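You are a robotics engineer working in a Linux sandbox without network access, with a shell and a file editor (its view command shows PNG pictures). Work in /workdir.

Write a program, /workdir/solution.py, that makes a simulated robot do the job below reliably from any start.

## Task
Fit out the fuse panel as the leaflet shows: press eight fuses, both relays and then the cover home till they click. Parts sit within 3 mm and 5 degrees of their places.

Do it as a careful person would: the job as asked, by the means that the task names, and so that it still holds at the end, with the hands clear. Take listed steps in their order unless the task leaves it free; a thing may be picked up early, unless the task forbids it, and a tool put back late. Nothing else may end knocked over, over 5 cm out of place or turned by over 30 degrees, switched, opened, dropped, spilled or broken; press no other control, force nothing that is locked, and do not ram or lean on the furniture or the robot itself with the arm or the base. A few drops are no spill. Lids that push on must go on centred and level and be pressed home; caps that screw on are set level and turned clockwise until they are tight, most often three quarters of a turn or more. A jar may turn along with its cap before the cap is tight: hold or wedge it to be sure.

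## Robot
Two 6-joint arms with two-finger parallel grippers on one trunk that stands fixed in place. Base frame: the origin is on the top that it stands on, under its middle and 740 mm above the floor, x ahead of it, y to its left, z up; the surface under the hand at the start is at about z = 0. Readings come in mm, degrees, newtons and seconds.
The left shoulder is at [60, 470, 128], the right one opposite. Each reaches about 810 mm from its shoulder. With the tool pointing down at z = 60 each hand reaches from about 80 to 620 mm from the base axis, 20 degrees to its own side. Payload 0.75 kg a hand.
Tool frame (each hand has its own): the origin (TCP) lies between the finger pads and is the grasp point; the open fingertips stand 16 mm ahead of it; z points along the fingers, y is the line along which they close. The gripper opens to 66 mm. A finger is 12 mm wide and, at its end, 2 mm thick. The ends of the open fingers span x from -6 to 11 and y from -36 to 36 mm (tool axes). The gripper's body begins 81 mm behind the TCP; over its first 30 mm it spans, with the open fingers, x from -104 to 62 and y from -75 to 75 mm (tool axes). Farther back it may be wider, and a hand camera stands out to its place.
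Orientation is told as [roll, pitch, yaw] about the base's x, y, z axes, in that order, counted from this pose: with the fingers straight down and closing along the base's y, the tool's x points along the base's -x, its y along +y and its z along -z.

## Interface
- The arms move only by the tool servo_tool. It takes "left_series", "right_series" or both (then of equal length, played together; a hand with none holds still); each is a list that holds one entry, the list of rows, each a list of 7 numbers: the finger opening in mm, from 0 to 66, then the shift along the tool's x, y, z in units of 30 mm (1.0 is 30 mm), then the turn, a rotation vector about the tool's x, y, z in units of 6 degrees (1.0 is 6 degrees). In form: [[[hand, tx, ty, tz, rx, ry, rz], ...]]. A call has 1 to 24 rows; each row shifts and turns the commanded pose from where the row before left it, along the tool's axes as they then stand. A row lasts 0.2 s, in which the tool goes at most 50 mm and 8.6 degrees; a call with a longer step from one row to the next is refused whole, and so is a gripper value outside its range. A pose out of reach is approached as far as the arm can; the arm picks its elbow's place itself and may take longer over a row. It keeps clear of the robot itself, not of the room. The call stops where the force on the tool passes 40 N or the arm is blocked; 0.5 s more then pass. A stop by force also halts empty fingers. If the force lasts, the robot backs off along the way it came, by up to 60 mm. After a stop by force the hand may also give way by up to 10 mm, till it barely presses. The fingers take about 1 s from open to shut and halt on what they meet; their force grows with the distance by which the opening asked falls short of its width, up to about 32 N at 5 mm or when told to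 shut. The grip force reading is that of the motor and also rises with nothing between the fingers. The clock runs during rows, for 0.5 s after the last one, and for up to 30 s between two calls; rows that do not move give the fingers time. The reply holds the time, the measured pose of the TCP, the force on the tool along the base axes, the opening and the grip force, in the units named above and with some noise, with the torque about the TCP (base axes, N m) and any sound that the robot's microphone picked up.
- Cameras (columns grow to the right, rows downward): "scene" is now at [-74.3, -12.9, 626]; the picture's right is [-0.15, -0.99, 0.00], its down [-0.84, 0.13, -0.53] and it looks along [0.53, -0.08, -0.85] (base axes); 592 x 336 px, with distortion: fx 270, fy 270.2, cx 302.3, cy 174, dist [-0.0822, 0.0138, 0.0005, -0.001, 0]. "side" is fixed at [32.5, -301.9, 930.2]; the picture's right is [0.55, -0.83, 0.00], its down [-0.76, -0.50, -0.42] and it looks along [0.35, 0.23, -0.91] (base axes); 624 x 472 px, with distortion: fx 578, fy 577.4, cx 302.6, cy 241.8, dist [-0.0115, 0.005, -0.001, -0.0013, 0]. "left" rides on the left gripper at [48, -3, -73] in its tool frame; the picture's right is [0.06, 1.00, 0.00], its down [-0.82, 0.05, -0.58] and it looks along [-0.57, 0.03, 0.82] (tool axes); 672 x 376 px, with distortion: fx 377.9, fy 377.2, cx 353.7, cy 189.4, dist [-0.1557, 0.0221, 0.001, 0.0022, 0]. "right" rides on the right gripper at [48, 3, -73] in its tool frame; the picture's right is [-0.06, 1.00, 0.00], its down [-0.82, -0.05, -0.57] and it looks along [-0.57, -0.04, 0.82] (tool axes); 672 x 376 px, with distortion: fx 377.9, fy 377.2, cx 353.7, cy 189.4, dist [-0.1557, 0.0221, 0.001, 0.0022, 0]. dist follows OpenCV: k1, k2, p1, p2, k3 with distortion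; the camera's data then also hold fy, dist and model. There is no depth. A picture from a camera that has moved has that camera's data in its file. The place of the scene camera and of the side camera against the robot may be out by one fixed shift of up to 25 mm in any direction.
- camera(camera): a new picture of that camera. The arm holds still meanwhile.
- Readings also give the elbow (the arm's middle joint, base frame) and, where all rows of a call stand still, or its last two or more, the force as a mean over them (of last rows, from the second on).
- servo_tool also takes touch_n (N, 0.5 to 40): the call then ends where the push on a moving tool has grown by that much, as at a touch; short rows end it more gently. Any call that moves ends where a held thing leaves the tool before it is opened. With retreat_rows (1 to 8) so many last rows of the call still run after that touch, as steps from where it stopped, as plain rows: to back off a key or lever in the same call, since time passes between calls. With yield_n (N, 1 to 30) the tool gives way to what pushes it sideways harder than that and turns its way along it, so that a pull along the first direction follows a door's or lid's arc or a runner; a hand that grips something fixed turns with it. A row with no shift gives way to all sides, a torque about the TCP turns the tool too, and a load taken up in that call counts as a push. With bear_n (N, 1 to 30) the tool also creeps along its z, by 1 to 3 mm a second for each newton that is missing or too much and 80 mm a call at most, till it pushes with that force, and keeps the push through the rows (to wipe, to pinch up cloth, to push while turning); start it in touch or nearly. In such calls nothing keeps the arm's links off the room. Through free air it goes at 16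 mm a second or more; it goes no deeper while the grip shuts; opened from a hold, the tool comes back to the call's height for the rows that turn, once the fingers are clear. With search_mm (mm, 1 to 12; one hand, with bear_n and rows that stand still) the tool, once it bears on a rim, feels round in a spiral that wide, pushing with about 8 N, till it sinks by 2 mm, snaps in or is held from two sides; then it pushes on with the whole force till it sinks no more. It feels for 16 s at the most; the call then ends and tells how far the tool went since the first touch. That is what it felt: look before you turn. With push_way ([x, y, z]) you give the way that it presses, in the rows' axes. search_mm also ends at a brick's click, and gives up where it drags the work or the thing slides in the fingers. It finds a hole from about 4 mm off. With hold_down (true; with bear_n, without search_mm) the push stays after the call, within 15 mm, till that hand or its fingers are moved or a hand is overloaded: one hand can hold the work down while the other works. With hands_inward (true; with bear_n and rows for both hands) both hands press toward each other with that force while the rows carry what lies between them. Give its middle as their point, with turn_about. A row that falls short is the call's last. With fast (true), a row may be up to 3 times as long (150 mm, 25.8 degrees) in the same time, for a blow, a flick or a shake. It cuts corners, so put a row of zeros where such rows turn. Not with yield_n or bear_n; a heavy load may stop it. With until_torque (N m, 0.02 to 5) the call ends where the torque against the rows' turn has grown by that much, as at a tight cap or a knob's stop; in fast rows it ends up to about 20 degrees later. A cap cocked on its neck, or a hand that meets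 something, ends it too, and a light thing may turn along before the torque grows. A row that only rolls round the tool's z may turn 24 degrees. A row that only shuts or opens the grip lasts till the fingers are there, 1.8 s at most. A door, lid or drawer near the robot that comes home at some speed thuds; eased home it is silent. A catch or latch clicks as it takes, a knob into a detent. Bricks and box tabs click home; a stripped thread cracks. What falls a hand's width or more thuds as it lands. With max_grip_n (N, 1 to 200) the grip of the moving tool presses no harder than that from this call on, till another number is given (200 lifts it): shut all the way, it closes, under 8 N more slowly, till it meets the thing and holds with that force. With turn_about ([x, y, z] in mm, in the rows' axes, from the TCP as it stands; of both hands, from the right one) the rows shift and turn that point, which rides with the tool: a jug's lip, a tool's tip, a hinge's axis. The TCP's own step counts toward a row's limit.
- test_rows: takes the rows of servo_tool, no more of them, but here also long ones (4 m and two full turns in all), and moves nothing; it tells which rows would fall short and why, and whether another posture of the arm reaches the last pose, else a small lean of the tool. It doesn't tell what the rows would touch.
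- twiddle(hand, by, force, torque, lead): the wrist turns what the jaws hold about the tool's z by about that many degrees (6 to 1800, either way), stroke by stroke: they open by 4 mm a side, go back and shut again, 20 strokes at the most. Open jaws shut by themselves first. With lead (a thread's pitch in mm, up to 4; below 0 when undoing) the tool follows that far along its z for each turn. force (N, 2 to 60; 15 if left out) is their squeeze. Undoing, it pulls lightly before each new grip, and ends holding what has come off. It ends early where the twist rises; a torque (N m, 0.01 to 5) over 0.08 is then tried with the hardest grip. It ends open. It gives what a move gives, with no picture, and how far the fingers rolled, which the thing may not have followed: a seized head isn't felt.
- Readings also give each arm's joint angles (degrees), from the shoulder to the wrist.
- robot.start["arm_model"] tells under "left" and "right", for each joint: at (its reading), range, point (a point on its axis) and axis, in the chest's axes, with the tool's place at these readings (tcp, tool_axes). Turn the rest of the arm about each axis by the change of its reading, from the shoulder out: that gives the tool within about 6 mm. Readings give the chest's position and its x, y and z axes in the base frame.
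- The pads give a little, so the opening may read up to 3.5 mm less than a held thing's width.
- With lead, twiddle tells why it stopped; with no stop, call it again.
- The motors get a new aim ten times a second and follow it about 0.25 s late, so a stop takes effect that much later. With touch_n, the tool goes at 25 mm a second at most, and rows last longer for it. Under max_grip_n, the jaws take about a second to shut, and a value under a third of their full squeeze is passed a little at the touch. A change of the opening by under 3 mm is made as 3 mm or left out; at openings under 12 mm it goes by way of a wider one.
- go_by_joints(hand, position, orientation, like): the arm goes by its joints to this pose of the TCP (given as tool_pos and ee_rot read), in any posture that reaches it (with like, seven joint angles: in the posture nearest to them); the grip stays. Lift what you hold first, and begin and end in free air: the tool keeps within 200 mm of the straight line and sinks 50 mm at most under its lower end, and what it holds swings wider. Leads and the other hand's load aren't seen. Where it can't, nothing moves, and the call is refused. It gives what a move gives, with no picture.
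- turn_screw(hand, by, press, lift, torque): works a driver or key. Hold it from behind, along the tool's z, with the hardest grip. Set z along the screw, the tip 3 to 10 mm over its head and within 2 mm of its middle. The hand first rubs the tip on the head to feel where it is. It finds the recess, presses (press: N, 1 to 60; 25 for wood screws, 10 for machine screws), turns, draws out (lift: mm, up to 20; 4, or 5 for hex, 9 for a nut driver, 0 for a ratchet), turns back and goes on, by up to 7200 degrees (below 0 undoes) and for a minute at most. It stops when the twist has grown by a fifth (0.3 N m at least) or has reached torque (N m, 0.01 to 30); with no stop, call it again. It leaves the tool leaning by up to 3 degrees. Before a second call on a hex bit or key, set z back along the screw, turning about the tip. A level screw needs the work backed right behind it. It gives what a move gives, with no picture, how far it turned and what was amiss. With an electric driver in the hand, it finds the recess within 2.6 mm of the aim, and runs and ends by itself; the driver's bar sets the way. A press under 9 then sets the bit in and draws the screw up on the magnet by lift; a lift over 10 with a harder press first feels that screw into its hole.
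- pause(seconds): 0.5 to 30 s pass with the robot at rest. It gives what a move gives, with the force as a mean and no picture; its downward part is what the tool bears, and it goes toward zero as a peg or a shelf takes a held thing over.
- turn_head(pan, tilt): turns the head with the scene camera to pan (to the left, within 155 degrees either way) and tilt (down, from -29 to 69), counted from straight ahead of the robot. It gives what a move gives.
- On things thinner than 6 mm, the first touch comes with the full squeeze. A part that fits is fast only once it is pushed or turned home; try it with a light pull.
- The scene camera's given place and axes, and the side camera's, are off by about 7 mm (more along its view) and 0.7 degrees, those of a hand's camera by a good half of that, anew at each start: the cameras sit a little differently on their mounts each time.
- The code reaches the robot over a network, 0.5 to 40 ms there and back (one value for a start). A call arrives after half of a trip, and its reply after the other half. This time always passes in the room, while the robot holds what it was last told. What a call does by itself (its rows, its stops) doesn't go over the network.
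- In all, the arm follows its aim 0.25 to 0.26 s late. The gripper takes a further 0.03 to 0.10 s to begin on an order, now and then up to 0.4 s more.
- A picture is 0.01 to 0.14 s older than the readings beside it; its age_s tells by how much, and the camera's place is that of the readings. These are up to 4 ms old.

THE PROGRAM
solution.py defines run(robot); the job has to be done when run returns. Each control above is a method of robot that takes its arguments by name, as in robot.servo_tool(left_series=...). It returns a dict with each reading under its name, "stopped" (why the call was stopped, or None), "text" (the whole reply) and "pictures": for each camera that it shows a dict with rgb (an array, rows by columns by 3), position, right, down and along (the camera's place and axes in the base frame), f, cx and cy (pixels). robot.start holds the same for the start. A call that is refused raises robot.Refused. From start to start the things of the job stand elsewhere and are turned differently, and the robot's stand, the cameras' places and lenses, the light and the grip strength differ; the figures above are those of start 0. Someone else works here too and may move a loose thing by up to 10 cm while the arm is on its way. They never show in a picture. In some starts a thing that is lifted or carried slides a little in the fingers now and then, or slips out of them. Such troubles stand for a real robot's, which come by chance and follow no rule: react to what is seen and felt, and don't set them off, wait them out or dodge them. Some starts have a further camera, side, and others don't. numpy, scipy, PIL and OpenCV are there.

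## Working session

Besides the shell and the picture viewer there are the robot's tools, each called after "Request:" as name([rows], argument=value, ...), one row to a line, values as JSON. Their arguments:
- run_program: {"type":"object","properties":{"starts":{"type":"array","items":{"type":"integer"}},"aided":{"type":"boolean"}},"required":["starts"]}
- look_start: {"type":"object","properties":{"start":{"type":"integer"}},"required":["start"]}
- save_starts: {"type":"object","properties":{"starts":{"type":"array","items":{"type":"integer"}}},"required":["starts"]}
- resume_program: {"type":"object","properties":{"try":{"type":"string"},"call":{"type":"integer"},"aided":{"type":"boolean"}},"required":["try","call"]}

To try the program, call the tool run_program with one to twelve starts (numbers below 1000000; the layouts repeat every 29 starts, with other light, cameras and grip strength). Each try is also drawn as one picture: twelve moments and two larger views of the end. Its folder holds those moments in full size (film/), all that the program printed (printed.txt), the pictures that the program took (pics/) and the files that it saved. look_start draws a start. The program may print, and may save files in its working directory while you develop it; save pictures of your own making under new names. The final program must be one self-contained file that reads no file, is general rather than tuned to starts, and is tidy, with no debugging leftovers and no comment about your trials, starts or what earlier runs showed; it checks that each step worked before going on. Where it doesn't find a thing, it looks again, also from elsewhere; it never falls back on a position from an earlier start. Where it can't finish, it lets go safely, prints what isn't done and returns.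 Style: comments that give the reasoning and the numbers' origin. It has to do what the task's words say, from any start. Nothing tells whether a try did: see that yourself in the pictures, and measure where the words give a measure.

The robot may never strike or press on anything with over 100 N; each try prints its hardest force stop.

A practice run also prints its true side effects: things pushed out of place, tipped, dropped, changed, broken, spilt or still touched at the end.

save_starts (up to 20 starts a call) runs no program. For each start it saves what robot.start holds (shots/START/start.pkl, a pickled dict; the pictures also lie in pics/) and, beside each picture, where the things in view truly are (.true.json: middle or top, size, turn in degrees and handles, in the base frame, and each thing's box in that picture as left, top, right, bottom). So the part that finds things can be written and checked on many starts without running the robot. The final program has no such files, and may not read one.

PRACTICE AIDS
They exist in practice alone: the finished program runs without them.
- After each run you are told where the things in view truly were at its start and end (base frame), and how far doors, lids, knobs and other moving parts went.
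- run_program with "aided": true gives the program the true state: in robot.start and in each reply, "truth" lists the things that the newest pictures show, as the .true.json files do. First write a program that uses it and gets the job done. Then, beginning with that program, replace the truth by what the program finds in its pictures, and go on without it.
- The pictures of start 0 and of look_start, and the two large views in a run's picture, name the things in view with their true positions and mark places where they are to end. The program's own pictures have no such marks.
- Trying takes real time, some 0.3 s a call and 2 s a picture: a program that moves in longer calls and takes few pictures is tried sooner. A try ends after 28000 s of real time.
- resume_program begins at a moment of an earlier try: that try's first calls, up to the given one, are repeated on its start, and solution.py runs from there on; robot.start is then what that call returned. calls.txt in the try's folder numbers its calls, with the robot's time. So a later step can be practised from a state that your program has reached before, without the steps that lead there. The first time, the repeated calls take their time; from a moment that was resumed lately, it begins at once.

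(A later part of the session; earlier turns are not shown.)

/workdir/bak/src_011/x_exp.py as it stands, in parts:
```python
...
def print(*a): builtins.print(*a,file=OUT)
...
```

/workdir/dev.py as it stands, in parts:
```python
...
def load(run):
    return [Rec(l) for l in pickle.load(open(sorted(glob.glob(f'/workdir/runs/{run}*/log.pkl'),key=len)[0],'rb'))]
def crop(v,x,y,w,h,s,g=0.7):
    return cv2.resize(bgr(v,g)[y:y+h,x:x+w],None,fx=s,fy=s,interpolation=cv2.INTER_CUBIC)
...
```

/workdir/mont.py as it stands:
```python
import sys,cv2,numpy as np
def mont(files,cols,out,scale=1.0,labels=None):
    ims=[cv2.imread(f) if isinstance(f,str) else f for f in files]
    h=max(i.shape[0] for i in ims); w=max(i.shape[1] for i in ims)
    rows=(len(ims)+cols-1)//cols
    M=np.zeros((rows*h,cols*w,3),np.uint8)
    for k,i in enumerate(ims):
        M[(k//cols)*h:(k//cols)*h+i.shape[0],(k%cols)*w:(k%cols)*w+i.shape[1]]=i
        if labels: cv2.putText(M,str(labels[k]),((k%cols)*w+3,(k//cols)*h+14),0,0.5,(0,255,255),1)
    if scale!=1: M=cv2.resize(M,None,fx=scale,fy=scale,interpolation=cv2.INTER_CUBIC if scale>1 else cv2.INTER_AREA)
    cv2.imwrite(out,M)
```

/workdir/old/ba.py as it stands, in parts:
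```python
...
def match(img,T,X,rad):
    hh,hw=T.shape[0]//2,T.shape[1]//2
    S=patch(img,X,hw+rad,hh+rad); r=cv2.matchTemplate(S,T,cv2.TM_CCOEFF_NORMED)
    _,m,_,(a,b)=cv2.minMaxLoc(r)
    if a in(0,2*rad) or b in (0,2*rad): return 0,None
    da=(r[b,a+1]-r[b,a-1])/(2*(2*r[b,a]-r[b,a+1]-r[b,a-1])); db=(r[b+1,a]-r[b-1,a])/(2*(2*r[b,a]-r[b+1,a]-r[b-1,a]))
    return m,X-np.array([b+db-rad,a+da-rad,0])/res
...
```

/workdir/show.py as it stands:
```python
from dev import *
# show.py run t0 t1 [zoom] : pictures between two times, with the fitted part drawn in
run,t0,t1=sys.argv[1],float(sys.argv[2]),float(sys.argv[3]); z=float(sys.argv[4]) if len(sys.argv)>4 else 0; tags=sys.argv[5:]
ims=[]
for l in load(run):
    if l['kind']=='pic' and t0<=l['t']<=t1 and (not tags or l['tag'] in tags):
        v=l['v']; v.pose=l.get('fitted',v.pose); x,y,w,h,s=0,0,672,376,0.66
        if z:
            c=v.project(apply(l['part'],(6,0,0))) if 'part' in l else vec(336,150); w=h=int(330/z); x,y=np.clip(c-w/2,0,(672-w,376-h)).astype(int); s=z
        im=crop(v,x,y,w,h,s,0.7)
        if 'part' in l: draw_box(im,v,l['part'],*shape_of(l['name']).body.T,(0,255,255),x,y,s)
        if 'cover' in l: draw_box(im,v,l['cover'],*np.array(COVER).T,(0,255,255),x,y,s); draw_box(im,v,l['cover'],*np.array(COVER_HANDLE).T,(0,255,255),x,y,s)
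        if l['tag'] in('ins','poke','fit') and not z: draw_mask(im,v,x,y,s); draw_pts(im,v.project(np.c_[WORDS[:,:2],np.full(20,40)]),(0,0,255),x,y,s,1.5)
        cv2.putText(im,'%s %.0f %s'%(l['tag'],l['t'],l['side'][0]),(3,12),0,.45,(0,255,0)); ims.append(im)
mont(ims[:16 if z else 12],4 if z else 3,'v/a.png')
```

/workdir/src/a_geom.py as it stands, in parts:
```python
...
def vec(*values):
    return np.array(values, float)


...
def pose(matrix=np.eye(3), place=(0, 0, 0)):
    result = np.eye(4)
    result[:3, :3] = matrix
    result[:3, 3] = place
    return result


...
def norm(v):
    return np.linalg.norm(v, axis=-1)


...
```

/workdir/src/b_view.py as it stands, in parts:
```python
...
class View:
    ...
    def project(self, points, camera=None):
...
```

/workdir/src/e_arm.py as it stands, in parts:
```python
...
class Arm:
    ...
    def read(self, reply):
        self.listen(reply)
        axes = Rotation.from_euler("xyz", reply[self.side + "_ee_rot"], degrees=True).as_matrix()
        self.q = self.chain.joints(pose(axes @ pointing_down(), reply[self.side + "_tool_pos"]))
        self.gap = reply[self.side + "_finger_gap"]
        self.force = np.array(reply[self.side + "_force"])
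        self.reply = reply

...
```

Request:
run_program(starts=[1,6,22], aided=true)

```text
start 1: the program ran to its end; ended at 1746 s after 1179 calls; force stops 0; side effects: none; picture: runs/021_start1/film.png
truly, at the start (base frame, mm): red blade fuse middle [407.0, -395.0, 3.0], turned 58.0 degrees; blue blade fuse middle [498.0, -79.0, 3.0], turned -133.0 degrees; orange blade fuse middle [444.0, -169.0, 3.0], turned -116.0 degrees; green blade fuse middle [509.0, -330.0, 3.0], turned -66.0 degrees; brown blade fuse middle [501.0, -174.0, 3.0], turned 89.0 degrees; yellow blade fuse middle [133.0, -301.0, 3.0], turned -174.0 degrees; red blade fuse middle [226.0, -72.0, 3.0], turned 28.0 degrees; blue blade fuse middle [457.0, -44.0, 3.0], turned -95.0 degrees; relay middle [232.0, 20.0, 8.0], turned -175.0 degrees; relay middle [237.0, -146.0, 8.0], turned -163.0 degrees; clear panel cover middle [331.0, 171.0, 28.0], turned 176.0 degrees; purple blade fuse middle [335.0, -239.0, 18.0], turned -90.0 degrees; fuse holder middle [355.0, -260.0, 9.0], turned -90.0 degrees; white blade fuse middle [263.0, -281.0, 18.0], turned -90.0 degrees; brass crank nut middle [410.0, 290.0, 16.0], turned -90.0 degrees; leaflet middle [629.0, -60.0, 133.0], turned -90.0 degrees
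truly, at the end (base frame, mm): red blade fuse middle [164.0, -129.0, 9.0], turned -75.0 degrees; blue blade fuse middle [338.0, -87.0, 40.0], turned 90.0 degrees; orange blade fuse middle [385.0, -54.0, 40.0], turned -90.0 degrees; green blade fuse middle [385.0, -87.0, 41.0], turned 90.0 degrees; brown blade fuse middle [501.0, -174.0, 3.0], turned 89.0 degrees; yellow blade fuse middle [133.0, -301.0, 3.0], turned -174.0 degrees; red blade fuse middle [385.0, 12.0, 40.0], turned 90.0 degrees; blue blade fuse middle [385.0, -21.0, 40.0], turned 90.0 degrees; relay middle [232.0, 20.0, 8.0], turned -175.0 degrees; relay middle [237.0, -146.0, 8.0], turned -163.0 degrees; clear panel cover middle [331.0, 171.0, 28.0], turned 176.0 degrees; food mill bowl middle [377.0, 565.0, 66.0], turned -90.0 degrees; small pumpkin roll middle [265.0, -520.0, 37.0], turned -90.0 degrees; mill paddle middle [325.0, 325.0, 62.0], turned -90.0 degrees; sugared slate board middle [265.0, -520.0, 4.0], turned -90.0 degrees; bearing sleeve middle [410.0, 360.0, 32.0], turned -90.0 degrees
Setback: test drop
Setback: the part has slid in the fingers
Setback: the fingers landed on something
Setback: test drop
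Setback: stopped in row 11 (right hand): the held thing left the tool; the commanded pose is now the measured one
Setback: test drop
Setback: test drop
Setback: test drop
Setback: the fingers landed on something
Setback: test drop
Setback: stopped in row 7 (right hand): the held thing left the tool; the commanded pose is now the measured one
Setback: the part does not come to lie as it should
Not done: red at -17, 6 mm from the panel's middle; yellow at -17, 39 mm from the panel's middle; brown at -17, 72 mm from the panel's middle; relay at 30, -68 mm from the panel's middle; relay at -17, -68 mm from the panel's middle; the cover

start 6: the program ran to its end; ended at 1498 s after 1089 calls; force stops 0; side effects: none; picture: runs/021_start6/film.png
truly, at the start (base frame, mm): red blade fuse middle [460.0, -105.0, 3.0], turned 139.0 degrees; blue blade fuse middle [350.0, -305.0, 3.0], turned -170.0 degrees; orange blade fuse middle [433.0, -301.0, 3.0], turned -18.0 degrees; green blade fuse middle [389.0, -322.0, 3.0], turned -24.0 degrees; brown blade fuse middle [199.0, -189.0, 3.0], turned 135.0 degrees; yellow blade fuse middle [511.0, -230.0, 3.0], turned 105.0 degrees; red blade fuse middle [231.0, 32.0, 3.0], turned 83.0 degrees; blue blade fuse middle [451.0, 14.0, 3.0], turned 2.0 degrees; relay middle [549.0, -335.0, 8.0], turned -127.0 degrees; relay middle [169.0, -66.0, 8.0], turned 101.0 degrees; clear panel cover middle [375.0, 190.0, 28.0], turned -6.0 degrees; purple blade fuse middle [335.0, -189.0, 18.0], turned -90.0 degrees; white blade fuse middle [263.0, -231.0, 18.0], turned -90.0 degrees; fuse holder middle [355.0, -210.0, 9.0], turned -90.0 degrees; leaflet middle [628.0, 15.0, 133.0], turned -92.0 degrees; small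 pumpkin roll middle [265.0, -470.0, 37.0], turned -90.0 degrees
truly, at the end (base frame, mm): red blade fuse middle [359.0, -44.0, 43.0], turned -4.0 degrees; blue blade fuse middle [385.0, 29.0, 40.0], turned -90.0 degrees; orange blade fuse middle [385.0, -4.0, 40.0], turned 90.0 degrees; green blade fuse middle [385.0, -37.0, 40.0], turned -90.0 degrees; brown blade fuse middle [199.0, -189.0, 3.0], turned 135.0 degrees; yellow blade fuse middle [511.0, -230.0, 3.0], turned 105.0 degrees; red blade fuse middle [385.0, 62.0, 41.0], turned 90.0 degrees; blue blade fuse middle [322.0, -39.0, 43.0], turned 100.0 degrees; relay middle [549.0, -335.0, 8.0], turned -127.0 degrees; relay middle [169.0, -66.0, 8.0], turned 101.0 degrees; clear panel cover middle [375.0, 190.0, 28.0], turned -6.0 degrees; small pumpkin roll middle [265.0, -470.0, 37.0], turned -90.0 degrees; mill paddle middle [325.0, 375.0, 62.0], turned -90.0 degrees; food mill bowl middle [377.0, 615.0, 66.0], turned -90.0 degrees; sugared slate board middle [265.0, -470.0, 4.0], turned -90.0 degrees; bearing sleeve middle [410.0, 410.0, 32.0], turned -90.0 degrees
Setback: test drop
Setback: test drop
Setback: the part does not come to lie as it should
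Setback: no free way for the arm
Setback: test drop
Setback: the part is no longer there
Setback: stopped in row 12 (right hand): the held thing left the tool; the commanded pose is now the measured one
Setback: test drop
Setback: the pins do not find their slots
Setback: the part is not where it was left
Setback: the part stands in its socket but has not clicked
Not done: blue at -17, -27 mm from the panel's middle; red at -17, 6 mm from the panel's middle; yellow at -17, 39 mm from the panel's middle; brown at -17, 72 mm from the panel's middle; relay at 30, -68 mm from the panel's middle; relay at -17, -68 mm from the panel's middle; the cover

start 22: the program ran to its end; ended at 2742 s after 2001 calls; force stops 0; side effects: none; picture: runs/021_start22/film.png
truly, at the start (base frame, mm): red blade fuse middle [227.0, -57.0, 3.0], turned 23.0 degrees; blue blade fuse middle [455.0, -72.0, 3.0], turned 18.0 degrees; orange blade fuse middle [439.0, 152.0, 3.0], turned 135.0 degrees; green blade fuse middle [487.0, -113.0, 3.0], turned -45.0 degrees; brown blade fuse middle [493.0, 4.0, 3.0], turned -176.0 degrees; yellow blade fuse middle [465.0, -155.0, 3.0], turned 99.0 degrees; red blade fuse middle [359.0, -338.0, 3.0], turned 78.0 degrees; blue blade fuse middle [504.0, -172.0, 3.0], turned 90.0 degrees; relay middle [409.0, -412.0, 8.0], turned 52.0 degrees; relay middle [211.0, -109.0, 8.0], turned 58.0 degrees; clear panel cover middle [199.0, 91.0, 28.0], turned -79.0 degrees; purple blade fuse middle [335.0, -239.0, 18.0], turned -90.0 degrees; fuse holder middle [355.0, -260.0, 9.0], turned -90.0 degrees; white blade fuse middle [263.0, -281.0, 18.0], turned -90.0 degrees; small pumpkin roll middle [265.0, -520.0, 37.0], turned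 -90.0 degrees; brass crank nut middle [410.0, 290.0, 16.0], turned -90.0 degrees
truly, at the end (base frame, mm): red blade fuse middle [385.0, 12.0, 41.0], turned 90.0 degrees; blue blade fuse middle [385.0, -21.0, 41.0], turned 90.0 degrees; orange blade fuse middle [385.0, -54.0, 41.0], turned 90.0 degrees; green blade fuse middle [385.0, -87.0, 40.0], turned 90.0 degrees; brown blade fuse middle [338.0, 12.0, 40.0], turned 90.0 degrees; yellow blade fuse middle [338.0, -21.0, 40.0], turned 90.0 degrees; red blade fuse middle [338.0, -54.0, 40.0], turned -90.0 degrees; blue blade fuse middle [338.0, -87.0, 41.0], turned 90.0 degrees; relay middle [405.0, -136.0, 48.0], turned 168.0 degrees; relay middle [385.0, -128.0, 47.0], turned 90.0 degrees; clear panel cover middle [199.0, 91.0, 28.0], turned -79.0 degrees; small pumpkin roll middle [265.0, -520.0, 37.0], turned -90.0 degrees; food mill bowl middle [377.0, 566.0, 66.0], turned -90.0 degrees; sugared slate board middle [265.0, -520.0, 4.0], turned -90.0 degrees; mill paddle middle [325.0, 325.0, 62.0], turned -90.0 degrees; bearing sleeve middle [410.0, 360.0, 32.0], turned -90.0 degrees
Setback: test drop
Setback: test drop
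Setback: test drop
Setback: the part stands in its socket but has not clicked
Setback: test drop
Setback: the part is no longer there
Setback: test drop
Setback: the fingers landed on something
Setback: test drop
Setback: test drop
Setback: no free way for the arm
Setback: the part has slid in the fingers
Setback: test drop
Setback: no relay is to be seen
Setback: no relay is to be seen
Setback: no relay is to be seen
Setback: no relay is to be seen
Not done: relay at -17, -68 mm from the panel's middle; the cover
```

```bash
cd /workdir && cat > fl.py <<'E'
import sys,re
# fl.py run t0 t1 : the log without routine lines
t0,t1=(float(a) for a in sys.argv[2:4]) if len(sys.argv)>3 else (0,1e9)
for l in open(f'/workdir/runs/{sys.argv[1]}/out.txt'):
    m=re.match(r'(\d+) (.*)',l)
    if not m: print(l[:150].rstrip()); continue
    if t0<=int(m[1])<=t1 and not re.match(r'\s*(down|press|fix|tips|grip|refit lift|heard snap|STOPPED|cover held)',m[2]): print(re.sub(r'\s+',' ',re.sub(r'(\d\.\d)\d+',r'\1',l) if 'examine' not in l and 'refit' not in l and 'head' not in l else l)[:130].replace('[ ','[').replace('the part ',''))
E
python3 fl.py 021_start1 270 1800 | grep -vE "refit (take|pick) \[(0\.[89]|1\.)|head (0\.[89]|1\.)| gap 1[78]" | head -150
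```

```text
274 examine blue 1 True [98.88 15.23 2.46] [0. 0. 1.] 0.86 0.48 
279 examine blue 2 True [98.78 15.2 2.46] [0. 0. 1.] 0.79 1.26 
283 examine relay 1 True [-119.58 -82.53 7.5 ] [0. 0. 1.] 0.61 0.84 
288 examine relay 2 True [-119.34 -83.1 7.5 ] [0. 0. 1.] 0.64 1.5 
293 examine brown 1 True [148.99 -114.24 2.46] [0. 0. 1.] 0.78 0.15 
299 examine brown 2 True [148.92 -114.29 2.46] [0. 0. 1.] 0.71 0.41 
299 fetch green [151.7 -271.3 2.4] right gap 31.1 lean -15 -> [-170. -30. 2.9] 
315 sunk [-0.1 -0.5 -0.1] [-7.2 -1.1 1.4] 
326 examine green 1 True [-169.97 -29.67 2.46] [0. 0. 1.] 0.7 -0.03 
333 examine green 2 True [-170.36 -27.98 2.46] [0. 0. 1.] 0.77 0.02 
337 examine green 3 True [-170.63 -28.05 2.46] [0. 0. 1.] 0.76 0.47 
337 take green [-170.6 -28.0 2.4] right 45 
346 sunk [0.0 -0.3 -0.7] [-0.2 -0.5 3. ] 
355 DROP ('green', 30.0, -27.0) [21.6 -30.2 110.3] 
358 SETBACK test drop 
366 head 0.5 [2.99 -1.72] 
375 search [16.7 -32.7 109.6] 130 3 
378 examine green 1 True [35.33 -30.22 42.46] [0. 0. 1.] 0.81 0.45 
381 examine green 2 True [35.54 -30.25 42.46] [0. 0. 1.] 0.75 1.03 
381 fetch green [35.5 -30.2 42.4] right gap 31.1 lean 0 -> [-170. -30. 1.7] 
393 sunk [-0.2 -0.5 0.4] [1.9 1.8 1.8] 
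405 examine green 1 True [-170.04 -29.04 2.46] [0. 0. 1.] 0.68 0.02 
414 examine green 2 True [-170.06 -28.45 2.46] [0. 0. 1.] 0.74 0.02 
419 examine green 3 True [-169.92 -28.41 2.46] [0. 0. 1.] 0.71 0.74 
419 take green [-169.9 -28.4 2.4] right 45 
428 sunk [-0.2 -0.2 0.1] [0.2 0.2 3.4] 
444 SETBACK has slid in the fingers 
459 examine green 1 False [111.59 59.91 2.46] [0. 0. 1.] 0.05 0.0 
467 examine green 2 True [109.95 51.81 2.46] [0. 0. 1.] 0.43 0.33 
471 examine green 3 True [109.93 52.01 2.46] [0. 0. 1.] 0.56 0.49 
472 fetch green [109.9 52.0 2.4] right gap 31.1 lean 15 -> [-170. -30. 2.9] 
490 sunk [0.1 -0.1 -0.6 ] [10.9 9.1 2.5] 
501 examine green 1 True [-171.52 -28.52 2.46] [0. 0. 1.] 0.83 0.0 
507 examine green 2 True [-171.8 -28.94 2.46] [0. 0. 1.] 0.79 0.46 
507 take green [-171.8 -28.9 2.4] right 45 
517 sunk [0.5 -0.0 0.3 ] [1.1 0.6 2.8] 
544 RESULT green 30.0 -27 
544 fetch orange [86.0 -107.5 2.4] right gap 31.1 lean -15 -> [-190. -110. 2.9] 
554 refit pick [0.78] [1.1 -0.07 -0.17 0.04 -0.01 1.06] 
556 sunk [-5.4 -1.1 11.8] [-5.2 -3.4 -3. ] 
556 SETBACK the fingers landed on something 
571 search [87.1 -107.6 2.4] 130 3 
575 examine orange 1 True [86.4 -108.11 2.46] [0. 0. 1.] 0.84 0.31 
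580 examine orange 2 True [86.34 -107.89 2.46] [0. 0. 1.] 0.77 0.89 
580 fetch orange [86.3 -107.8 2.4] right gap 31.1 lean 0 -> [-170. -30. 1.7] 
598 sunk [-0.3 -0.2 -0.5] [0.8 2.2 5.4] 
611 examine orange 1 True [-169.94 -29.57 2.46] [0. 0. 1.] 0.77 0.0 
619 examine orange 2 True [-170.37 -28.78 2.46] [0. 0. 1.] 0.82 0.0 
624 examine orange 3 True [-170.62 -28.87 2.46] [0. 0. 1.] 0.81 0.51 
624 take orange [-170.6 -28.8 2.4] right 45 
633 sunk [-0.0 -1.0 -1.8] [-2.8 -3.4 3.3] 
642 DROP ('orange', 30.0, 6.0) [32.9 -8.8 106.2 ] 
645 SETBACK test drop 
653 head 0.22 [-3.12 1.39] 
662 search [28.6 -10.6 104.6] 130 3 
674 examine orange 1 True [23.11 151.88 2.46] [0. 0. 1.] 0.85 0.25 
679 examine orange 2 True [23.37 151.96 2.46] [0. 0. 1.] 0.83 1.1 
679 fetch orange [23.3 151.9 2.4] left gap 34.6 lean -15 -> [-170.6 49.7 2.9] 
693 sunk [0.5 0.2 -0.5] [6.2 -8.1 5.1] 
711 examine orange 1 True [-171.32 52.55 2.46] [0. 0. 1.] 0.79 0.17 
711 take orange [-171.3 52.5 2.4] right 45 
729 sunk [-0.0 -0.2 0.5 ] [1. 0.7 3.1] 
755 RESULT orange 30.0 6 
755 fetch blue [140.8 -17.0 2.4] right gap 34.6 lean -15 -> [-169.3 -29.6 2.9] 
770 sunk [-0.3 -0.1 -0.8] [1.1 2.2 4.9] 
771 gap 19.6 
775 SETBACK stopped in row 11 (right hand): the held thing left the tool; the commanded pose is now the measured one 
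790 search [-14.2 15.5 101.6] 130 3 
799 examine blue 1 True [87.27 73.1 2.46] [0. 0. 1.] 0.84 0.53 
803 examine blue 2 True [87.61 73.45 2.46] [0. 0. 1.] 0.81 0.53 
803 fetch blue [98.7 15.2 2.4] right gap 31.1 lean -15 -> [-170. -30. 2.9] 
822 sunk [-0.3 -0.4 -0.0] [1.7 2. 2.4] 
834 examine blue 1 True [-170.7 -31.62 2.46] [0. 0. 1.] 0.75 0.0 
841 examine blue 2 True [-170.89 -30.28 2.46] [0. 0. 1.] 0.81 0.05 
845 examine blue 3 True [-171.18 -30.34 2.46] [0. 0. 1.] 0.81 0.56 
845 take blue [-171.1 -30.3 2.4] right 45 
853 sunk [-0.5 0.0 0.3 ] [-1.3 -2.8 3.6] 
862 DROP ('blue', 30.0, 39.0) [13.9 41.3 87.8] 
865 SETBACK test drop 
874 head 0.52 [-0.84 2.87] 
882 search [9.1 38.9 86.2] 130 3 
886 examine blue 1 True [23.22 39.88 42.46] [0. 0. 1.] 0.87 0.53 
889 examine blue 2 True [23.59 39.95 42.46] [0. 0. 1.] 0.79 0.99 
889 fetch blue [23.5 39.9 42.4] right gap 31.1 lean 0 -> [-170. -30. 1.7] 
907 sunk [-0.1 0.0 -1.3] [10.1 14.2 0.2] 
917 examine blue 1 True [-171.77 -30.4 2.46] [0. 0. 1.] 0.73 0.0 
926 examine blue 2 True [-171.78 -29.49 2.46] [0. 0. 1.] 0.8 0.0 
931 examine blue 3 True [-172. -29.64 2.46] [0. 0. 1.] 0.8 0.49 
931 take blue [-172. -29.6 2.4] right 45 
940 sunk [-0.5 -0.2 -0.3] [1.7 0.2 3.5] 
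965 RESULT blue 30.0 39 
965 take red [54.3 -336.4 2.4] right 45 
974 sunk [0.3 -0.2 -0.2] [-5.5 -0.6 1.6] 
984 DROP ('red', 30.0, 72.0) [29.8 73.4 81.6] 
987 SETBACK test drop 
1005 head 0.23 [3.03 -1.57] 
1025 search [27.7 71.3 80.9] 130 4 
1036 examine red 1 True [42.17 68.45 42.46] [0. 0. 1.] 0.82 1.32 
1040 examine red 2 True [41.98 68.23 42.46] [0. 0. 1.] 0.8 3.03 
1040 fetch red [-126.8 -14.4 2.4] right gap 31.1 lean 0 -> [-170. -30. 1.7] 
1060 sunk [-0.2 -1.1 -1.4] [-2.7 -7.9 0.6] 
1070 examine red 1 True [-171.12 -30.15 2.46] [0. 0. 1.] 0.77 0.0 
1076 examine red 2 True [-170.87 -29.34 2.46] [0. 0. 1.] 0.74 0.27 
1076 take red [-170.8 -29.3 2.4] right 45 
1085 sunk [-0.3 -0.2 -0.0] [1. 1.7 3.2] 
1098 head 0.64 [0.63 0.56] 
1109 RESULT red 30.0 72 
1109 fetch blue [87.6 73.4 2.4] left gap 34.4 lean -15 -> [-107.0 -8.5 2.9] 
1129 refit pick [0.51] [0.77 -0.48 0.69 -0.1 -0.02 2.24] 
1134 sunk [0.2 -0.3 0.0] [-9.4 11.2 2. ] 
1146 examine blue 1 True [-109.84 -11.06 2.46] [0. 0. 1.] 0.77 0.35 
1146 fetch blue [-109.8 -11.0 2.4] right gap 31.1 lean 0 -> [-170. -30. 1.7] 
1168 sunk [0.4 -0.8 -0.5] [3.6 8.6 -2.1] 
1180 examine blue 1 True [-170.31 -29.7 2.46] [0. 0. 1.] 0.7 -0.0 
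1188 examine blue 2 True [-170.48 -28.87 2.46] [0. 0. 1.] 0.77 0.0 
1193 examine blue 3 True [-170.59 -28.98 2.46] [0. 0. 1.] 0.79 0.5 
1193 take blue [-170.5 -28.9 2.4] right 45 
1202 sunk [-0.7 -0.3 -1.5] [-3.8 -5.2 2.1] 
1211 DROP ('blue', -17.0, -27.0) [-23.5 -16.3 109.7] 
1214 SETBACK test drop 
1222 head 0.56 [0.6 4. ] 
1232 search [-27.3 -18.4 110.9] 130 4 
1236 examine blue 1 True [-27.84 -16.84 42.46] [0. 0. 1.] 0.86 0.6 
1239 examine blue 2 True [-27.72 -16.72 42.46] [0. 0. 1.] 0.77 1.68 
1239 fetch blue [-27.7 -16.7 42.4] right gap 31.1 lean 0 -> [-170. -30. 1.7] 
1252 sunk [-0.0 -0.1 -0.9] [2.6 4.5 1.1] 
1263 examine blue 1 True [-170.59 -28.99 2.46] [0. 0. 1.] 0.69 -0.01 
1271 examine blue 2 True [-170.66 -28.65 2.46] [0. 0. 1.] 0.78 0.0 
1276 examine blue 3 True [-170.78 -28.8 2.46] [0. 0. 1.] 0.79 0.53 
1276 take blue [-170.7 -28.8 2.4] right 45 
1285 sunk [0.1 -0.2 -0.6 ] [0.2 -0.4 3.3] 
1307 RESULT blue -17.0 -27 
1307 fetch red [41.9 68.2 42.4] left gap 34.4 lean 0 -> [-171.0 53.1 1.7 ] 
1330 sunk [2.1 0.0 8.6] [10.8 -11.4 6.3] 
1330 SETBACK the fingers landed on something 
1353 search [48.8 70.0 42.5 ] 130 4 
1367 examine red 1 True [47.59 69.63 42.46] [0. 0. 1.] 0.85 1.35 
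1371 examine red 2 True [47.41 69.35 42.46] [0. 0. 1.] 0.83 2.7 
1371 fetch red [47.4 69.3 42.4] right gap 37.1 lean -15 -> [-168.9 -29.1 2.9] 
1386 refit pick [0.79] [-0.88 -1.29 -0.23 -0.17 0.23 -1. ] 
1388 sunk [1.5 -2.1 -1.5] [8.5 15.3 2.9] 
1389 gap 20.8 
1398 examine red 1 False [-170.7 -27.04 2.46] [0. 0. 1.] 0.54 0.0 
1404 examine red 2 True [-170.07 -29.07 2.46] [0. 0. 1.] 0.69 0.06 
1410 examine red 3 True [-170.35 -29.05 2.46] [0. 0. 1.] 0.73 0.6 
1410 fetch red [-170.3 -29.0 2.4] right gap 31.1 lean 0 -> [-170. -30. 1.7] 
1424 sunk [0.3 0.1 0.3] [-0.2 2.5 4.1] 
1435 examine red 1 True [-168.85 -30.9 2.46] [0. 0. 1.] 0.73 -0.0 
1443 examine red 2 True [-169.4 -29.86 2.46] [0. 0. 1.] 0.8 0.0 
1448 examine red 3 True [-169.48 -30.03 2.46] [0. 0. 1.] 0.79 0.56 
```

```bash
cd /workdir && cat > mv.py <<'E'
from dev import *
t0,t1=float(sys.argv[2]),float(sys.argv[3])
for l in load(sys.argv[1]):
    if l['kind']=='mv' and t0<=l['t']<=t1: print('%.1f'%l['t'],l['side'][0],l['hand'][:3,3].round(1),'aim-hand',(l['aimed'][:3,3]-l['hand'][:3,3]).round(1),'F',l['F'],'z',l['hand'][:3,2],l['gap'])
E
python3 mv.py 021_start1 553 557; python3 mv.py 021_start1 1324 1331;  python3 fl.py 021_start1 1448 1800 | grep -vE "refit (take|pick) \[(0\.[89]|1\.)|head (0\.[89]|1\.)| gap 1[78]" | head -50
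```

```text
553.6 r [  86.6 -110.1   45.3] aim-hand [-0.6  2.5  2.1] F [2.1 1.7 3.7] z [-0.23  0.11 -0.97] 30.8
555.1 r [  85.9 -106.1   10.6] aim-hand [-0.5  2.6 -2. ] F [-2.4 -3.9 13.2] z [-0.23  0.12 -0.97] 31.6
555.8 r [  81.7 -108.8   14.3] aim-hand [ 4.3  3.6 13.7] F [-5.2 -3.4 -3. ] z [-0.26  0.1  -0.96] 30.8
1326.8 l [36.5 72.7 66.2] aim-hand [ 3.  -2.3 20. ] F [  9.8 -13.5   1.7] z [-0.03  0.03 -1.  ] 34.4
1328.0 l [48.6 74.  56.1] aim-hand [ 2.9 -2.8 23.9] F [ 10.6 -12.6  -0.8] z [-0.01  0.01 -1.  ] 34.4
1329.0 l [48.3 72.2 49.8] aim-hand [-0.8 -4.7 20.1] F [ 12.9 -14.5   2.4] z [-0.01  0.01 -1.  ] 34.8
1329.7 l [48.5 72.1 49.9] aim-hand [-2.8 -4.8 14.1] F [ 10.8 -11.4   6.3] z [-0.   -0.01 -1.  ] 34.8
1330.4 r [ -68.7 -408.9  251.8] aim-hand [-0.5  0.6  2.9] F [3.4 0.3 1. ] z [ 0.01  0.02 -1.  ] 65.6
1448 examine red 3 True [-169.48 -30.03 2.46] [0. 0. 1.] 0.79 0.56 
1448 take red [-169.4 -30.0 2.4] right 45 
1457 sunk [-0.1 -0.3 -0.8] [-3. -4. 2.5] 
1466 DROP ('red', -17.0, 6.0) [-27.4 -5.9 110.9] 
1469 SETBACK test drop 
1477 head 0.21 [-3.13 1.32] 
1489 search [-31.6 -7.9 112.1] 130 4 
1492 examine red 1 True [10.08 -141.51 2.46] [0. 0. 1.] 0.9 0.52 
1497 examine red 2 True [10.15 -141.36 2.46] [0. 0. 1.] 0.8 1.14 
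1497 fetch red [10.1 -141.3 2.4] right gap 37.1 lean -15 -> [-168.9 -29.1 2.9] 
1514 refit pick [0.79] [-0.09 1.24 -0.13 -0.1 -0.1 0.03] 
1517 sunk [0.0 0.1 0.1] [2.2 0.9 3.4] 
1518 gap 20.8 
1522 heard thud 
1522 SETBACK stopped in row 7 (right hand): the held thing left the tool; the commanded pose is now the measured one 
1537 search [-161.7 -34.2 120.2 ] 130 3 
1540 examine red 1 True [-148.39 -3.54 6.05] [1. 0. 0.] 0.86 0.06 
1546 examine red 2 True [-148.62 -3.28 6.05] [1. 0. 0.] 0.8 0.11 
1546 fetch red [-148.6 -3.2 6.0] right gap 16.9 lean 15 -> [-169.6 -31.2 6.3] 
1562 sunk [-0.8 -0.0 -0.6] [-3.7 -6.8 0.3] 
1563 gap 4.0 
1573 examine red 1 True [-170.48 -31.36 6.05] [1. 0. 0.] 0.74 0.08 
1580 examine red 2 True [-169.76 -32.7 6.05] [1. 0. 0.] 0.78 0.03 
1586 examine red 3 True [-170.17 -32.77 6.05] [1. 0. 0.] 0.78 0.07 
1586 fetch red [-170.1 -32.7 6.0] right gap 16.9 lean 0 -> [-169.8 -30.4 2.6] 
1602 sunk [0.2 -0.1 0.4] [0.6 2.2 4. ] 
1603 gap 4.0 
1617 examine red 1 True [-170.03 -29.47 6.05] [1. 0. 0.] 0.75 0.12 
1623 examine red 2 True [-169.89 -28.95 6.05] [1. 0. 0.] 0.7 0.17 
1623 fetch red [-169.8 -28.9 6.0] right gap 16.9 lean 0 -> [-169.8 49.8 2.1] 
1640 sunk [-0.3 0.3 0.3] [1.1 2.5 3. ] 
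1641 gap 4.0 
1655 examine red 1 True [-170.57 51.11 6.05] [1. 0. 0.] 0.72 0.14 
1655 fetch red [-170.5 51.1 6.0] right gap 20.8 lean -15 -> [-189.5 -131.7 7.5] 
1679 sunk [-0.1 -0.1 -1. ] [3.5 8.1 -0.6] 
1680 gap 4.0 
1690 examine red 1 True [-189.3 -131.15 6.05] [1. 0. 0.] 0.84 0.06 
1697 examine red 2 True [-189.12 -131.08 6.05] [1. 0. 0.] 0.75 0.18 
1697 fetch red [-189.1 -131.0 6.0] right gap 16.9 lean 0 -> [-189.8 -70.4 2.6] 
1718 sunk [-0.3 0.0 0.2] [-0.3 -3.1 0.4] 
1719 gap 4.0 
1732 examine red 1 True [-190.17 -70.33 6.05] [1. 0. 0.] 0.75 0.05 
1738 examine red 2 False [-190.18 -69.31 6.05] [1. 0. 0.] 0.78 0.19 
1738 SETBACK does not come to lie as it should 
1746 END cpu 218 
```

```bash
cd /workdir && python3 - <<'E'
import glob,re,collections
S=collections.defaultdict(lambda:[0,0,[]])
for f in sorted(glob.glob('runs/01[789]_*/out.txt')+glob.glob('runs/02*/out.txt')):
    L=open(f).read().splitlines()
    for i,l in enumerate(L):
        m=re.match(r'\d+ fetch (\w+) .* gap ([\d.]+) lean (-?\d+)',l)
        if m:
            g=None; lost=False
            for k in L[i+1:i+8]:
                if ' gap ' in k and 'fetch' not in k and g is None: g=float(k.split()[-1])
                if 'left the tool' in k: lost=True
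                if 'examine' in k or 'SETBACK' in k: break
            if g is None: continue
            key=('relay' if m[1]=='relay' else 'fuse',float(m[2])//1.5*1.5)
            S[key][0]+=1; S[key][1]+=lost; S[key][2].append(('%.0f'%g)+'!'*lost)
for k in sorted(S): print(k,S[k][:2],dict(collections.Counter(S[k][2])))
E
python3 fl.py 021_start6 270 1800 | grep -vE "refit (take|pick) \[(0\.[89]|1\.)|head (0\.[89]|1\.)| gap 1[78]|examine .* [12] True .*\[0. 0. 1.\] 0.[6-9]|sunk \[-?[01]\.. -?[01]\.. -?[01]\." | awk '$1>440' | head -120
```

```text
('fuse', 16.5) [7, 0] {'4': 7}
('fuse', 19.5) [6, 0] {'4': 6}
('fuse', 22.5) [1, 0] {'18': 1}
('fuse', 25.5) [4, 0] {'18': 4}
('fuse', 30.0) [270, 4] {'18': 263, '0': 3, '18!': 4}
('fuse', 33.0) [1, 0] {'18': 1}
('fuse', 34.5) [12, 1] {'19': 2, '18': 8, '20': 1, '20!': 1}
('fuse', 36.0) [5, 1] {'18': 1, '20': 1, '21': 2, '21!': 1}
('fuse', 37.5) [2, 0] {'23': 1, '21': 1}
('relay', 33.0) [42, 0] {'21': 33, '22': 9}
('relay', 36.0) [1, 0] {'24': 1}
('relay', 42.0) [3, 0] {'30': 3}
('relay', 46.5) [1, 0] {'30': 1}
447 RESULT green 30.0 -27 
447 take orange [74.1 -293.9 2.4] right 45 
466 DROP ('orange', 30.0, 6.0) [15.9 15.1 85.6] 
469 SETBACK test drop 
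477 head 0.21 [-2.91 0.93] 
485 search [13.6 12.0 86.1] 130 3 
488 examine orange 1 False [6.19 -44.65 46.05] [1. 0. 0.] 0.86 -0.06 
491 examine orange 2 False [6.31 -44.59 46.05] [1. 0. 0.] 0.79 0.02 
495 examine orange 3 False [6.27 -44.46 46.05] [1. 0. 0.] 0.73 0.25 
495 fetch orange [6.2 -44.4 46.0] right gap 16.9 lean 0 -> [-189.9 -129.9 1.7] 
512 gap 4.0 
523 examine orange 1 False [-191.1 -130.32 9.55] [0. 1. 0.] 0.69 -0.14 
532 examine orange 2 True [-190.14 -129.87 6.05] [1. 0. 0.] 0.69 -0.06 
539 examine orange 3 False [-189.97 -129.94 6.05] [1. 0. 0.] 0.7 -0.08 
539 fetch orange [-189.9 -129.9 6.0] right gap 16.9 lean -30 -> [-169.4 29.0 8.1] 
560 gap 4.0 
571 examine orange 1 True [-168.14 28.46 6.05] [1. 0. 0.] 0.8 0.04 
583 examine orange 2 True [-168.94 27.02 6.05] [1. 0. 0.] 0.78 0.13 
583 fetch orange [-168.9 27.0 6.0] left gap 20.8 lean -15 -> [-169.0 88.4 7.5] 
608 gap 4.0 
617 examine orange 1 True [-168.95 87.8 6.05] [1. 0. 0.] 0.88 0.12 
617 fetch orange [-168.9 87.8 6.0] left gap 16.9 lean -15 -> [-168.8 127.9 8.6] 
636 gap 4.0 
650 examine orange 1 True [-168.48 126.07 6.05] [1. 0. 0.] 0.88 -0.12 
655 examine orange 2 False [-168.5 126.28 6.05] [1. 0. 0.] 0.8 -0.12 
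661 examine orange 3 False [-168.57 126.37 6.05] [1. 0. 0.] 0.76 0.04 
661 fetch orange [-168.5 126.3 6.0] left gap 20.8 lean -15 -> [-189.0 148.4 7.5] 
679 gap 4.0 
690 examine orange 1 True [-189.29 147.35 6.05] [1. 0. 0.] 0.89 0.13 
690 SETBACK does not come to lie as it should 
694 fetch orange [-189.2 147.3 6.0] left gap 20.8 lean -15 -> [-189.0 148.4 7.5] 
708 gap 4.0 
718 examine orange 1 True [-189.9 148.26 6.05] [1. 0. 0.] 0.86 0.08 
725 examine orange 2 False [-189.62 148.58 6.05] [1. 0. 0.] 0.8 0.27 
725 fetch orange [-189.6 148.5 6.0] left gap 20.8 lean -15 -> [-189.0 148.4 7.5] 
743 gap 4.0 
752 examine orange 1 True [-191.21 151.75 6.05] [1. 0. 0.] 0.87 0.17 
752 fetch orange [-191.2 151.7 6.0] right gap 20.8 lean -30 -> [-188.8 -129.6 8.5] 
782 gap 4.0 
782 SETBACK no free way for the arm 
796 examine orange 1 True [-111.42 -4.56 9.55] [0. 1. 0.] 0.76 0.0 
800 examine orange 2 True [-111.31 -4.71 9.55] [0. 1. 0.] 0.74 0.0 
805 examine orange 3 False [-111.31 -4.71 9.55] [0. 1. 0.] 0.75 0.13 
807 fetch orange [-111.3 -4.7 9.5] right gap 30.8 lean 0 -> [-234.2 12.7 5.3] 
837 examine orange 1 False [-235.56 12.62 2.46] [0. 0. 1.] 0.02 0.0 
844 examine orange 2 True [-229.34 5.42 2.46] [0. 0. 1.] 0.45 0.23 
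850 examine orange 3 True [-229.62 4.99 2.46] [0. 0. 1.] 0.58 0.32 
850 take orange [-229.6 4.9 2.4] right 45 
885 RESULT orange 30.0 6 
885 fetch blue [-7.8 -291.8 2.4] right gap 31.1 lean 0 -> [-190. -130. 1.7] 
920 take blue [-190.7 -130.1 2.4] right 45 
937 DROP ('blue', 30.0, 39.0) [14.6 48.8 111.4] 
940 SETBACK test drop 
958 head 0.12 [-1.57 -0.36] 
978 search [12.7 48.4 114.4] 130 4 
992 fetch blue [96.5 22.4 2.4] right gap 34.6 lean -30 -> [-189.4 50.4 4.2 ] 
1009 refit pick [0.] [0. 0. 0. 0. 0. 0.] 
1009 SETBACK is no longer there 
1030 search [96.5 22.4 2.4] 130 5 
1039 fetch blue [35.0 47.1 42.4] left gap 31.1 lean -15 -> [-190. 50. 2.9] 
1071 take blue [-191.8 51.1 2.4] right 45 
1112 RESULT blue 30.0 39 
1112 fetch red [105.9 -92.8 2.4] right gap 31.1 lean 0 -> [-190. -130. 1.7] 
1144 take red [-190.1 -130.6 2.4] right 45 
1162 SETBACK stopped in row 12 (right hand): the held thing left the tool; the commanded pose is now the measured one 
1178 head 0.25 [-3.48 0.69] 
1196 search [-2.1 37.8 117.1] 130 4 
1203 fetch red [-121.6 41.5 2.4] right gap 31.1 lean 0 -> [-190. -130. 1.7] 
1231 take red [-190.6 -130.2 2.4] right 45 
1260 RESULT red 30.0 72 
1260 fetch blue [121.5 -59.6 2.4] right gap 31.1 lean 0 -> [-190. -130. 1.7] 
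1288 take blue [-188.8 -129.1 2.4] right 45 
1303 DROP ('blue', -17.0, -27.0) [-35.4 -24.0 86.8] 
1306 SETBACK test drop 
1313 head 0.38 [0.36 -1.46] 
1318 search [-36.6 -27.3 84.8 ] 130 2 
1325 fetch blue [-41.8 -14.7 42.4] right gap 31.1 lean 0 -> [-190. -130. 1.7] 
1347 take blue [-191.1 -129.9 2.4] right 45 
1366 head 0.57 [-0.45 0.32] 
1372 MISSED 15.6 [0.3 0.5 15.9] [-0.7 -0.2 0. ] 
1388 head 0.49 [-0.7 3.33] 
1388 MISSED 1.2 [-1.6 0.4 14.1] [0. -0.5 0. ] 
1388 head 0.53 [0.9 -0.6] 
1399 head 0.53 [-1.28 2.5 ] 
1399 MISSED 1.0 [0.2 -0.7 5.3] [1.5 0. 0. ] 
1400 head 0.52 [0.81 -0.61] 
1409 head 0.53 [-1.27 2.42] 
1409 MISSED 0.9 [3.2 -3.3 4.8 ] [1.5 0. 0. ] 
1410 SETBACK the pins do not find their slots 
1424 examine blue 1 False [114.31 0.82 2.46] [0. 0. 1.] 0.11 0.0 
1431 examine blue 2 False [112.72 -8.08 6.05] [1. 0. 0.] 0.22 -0.08 
1431 SETBACK is not where it was left 
1438 head 0.59 [0.23 3.37] 
1446 search [110.6 -4.0 2.4] 130 3 
1455 take blue [110.6 -17.9 2.4] right 45 
1488 head 0.41 [-0.01 -1.97] 
1488 SETBACK stands in its socket but has not clicked 
1498 END cpu 174 
```

```bash
cd /workdir && python3 fl.py 021_start6 1160 1205; python3 fl.py 021_start6 1470 1490; python3 show.py 021_start6 1170 1492 0 search ins poke safe; cat > t.py <<'E'
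from dev import *
L=[l for l in load('021_start6') if l['kind']=='pic' and (1170<l['t']<1197 or 1310<l['t']<1319 or 1360<l['t']<1400 or 1475<l['t']<1490)]
c=vec(-5,-25,43); ims=[]
for l in L:
    v=l['v']; v.pose=l.get('fitted',v.pose); uv=v.project(c); w=int(80*378/norm(v.pose[:3,3]-c)); w=min(w,370); s=260/w
    x,y=np.clip(uv-w/2,0,(672-w,376-w)).astype(int)
    im=cv2.resize(crop(v,x,y,w,w,s,0.7),(260,260))
    cv2.putText(im,'%.0f %s'%(l['t'],l['tag']),(3,12),0,.45,(0,255,0)); ims.append(im)
mont(ims[:20],5,'v/a.png')
E
python3 t.py
```

```text
1162 SETBACK stopped in row 12 (right hand): the held thing left the tool; the commanded pose is now the measured one 
1178 head 0.25 [-3.48 0.69] 
1196 search [-2.1 37.8 117.1] 130 4 
1199 examine red 1 True [-13.79 -23.82 42.46] [0. 0. 1.] 0.86 1.0 
1203 examine red 2 True [-13.51 -23.67 42.46] [0. 0. 1.] 0.8 2.29 
1203 fetch red [-121.6 41.5 2.4] right gap 31.1 lean 0 -> [-190. -130. 1.7] 
1474 head 0.97 [-0.03 -0.07] 
1486 head 0.92 [-1.31 0.33] 
1488 head 0.41 [-0.01 -1.97] 
1488 SETBACK stands in its socket but has not clicked 
```

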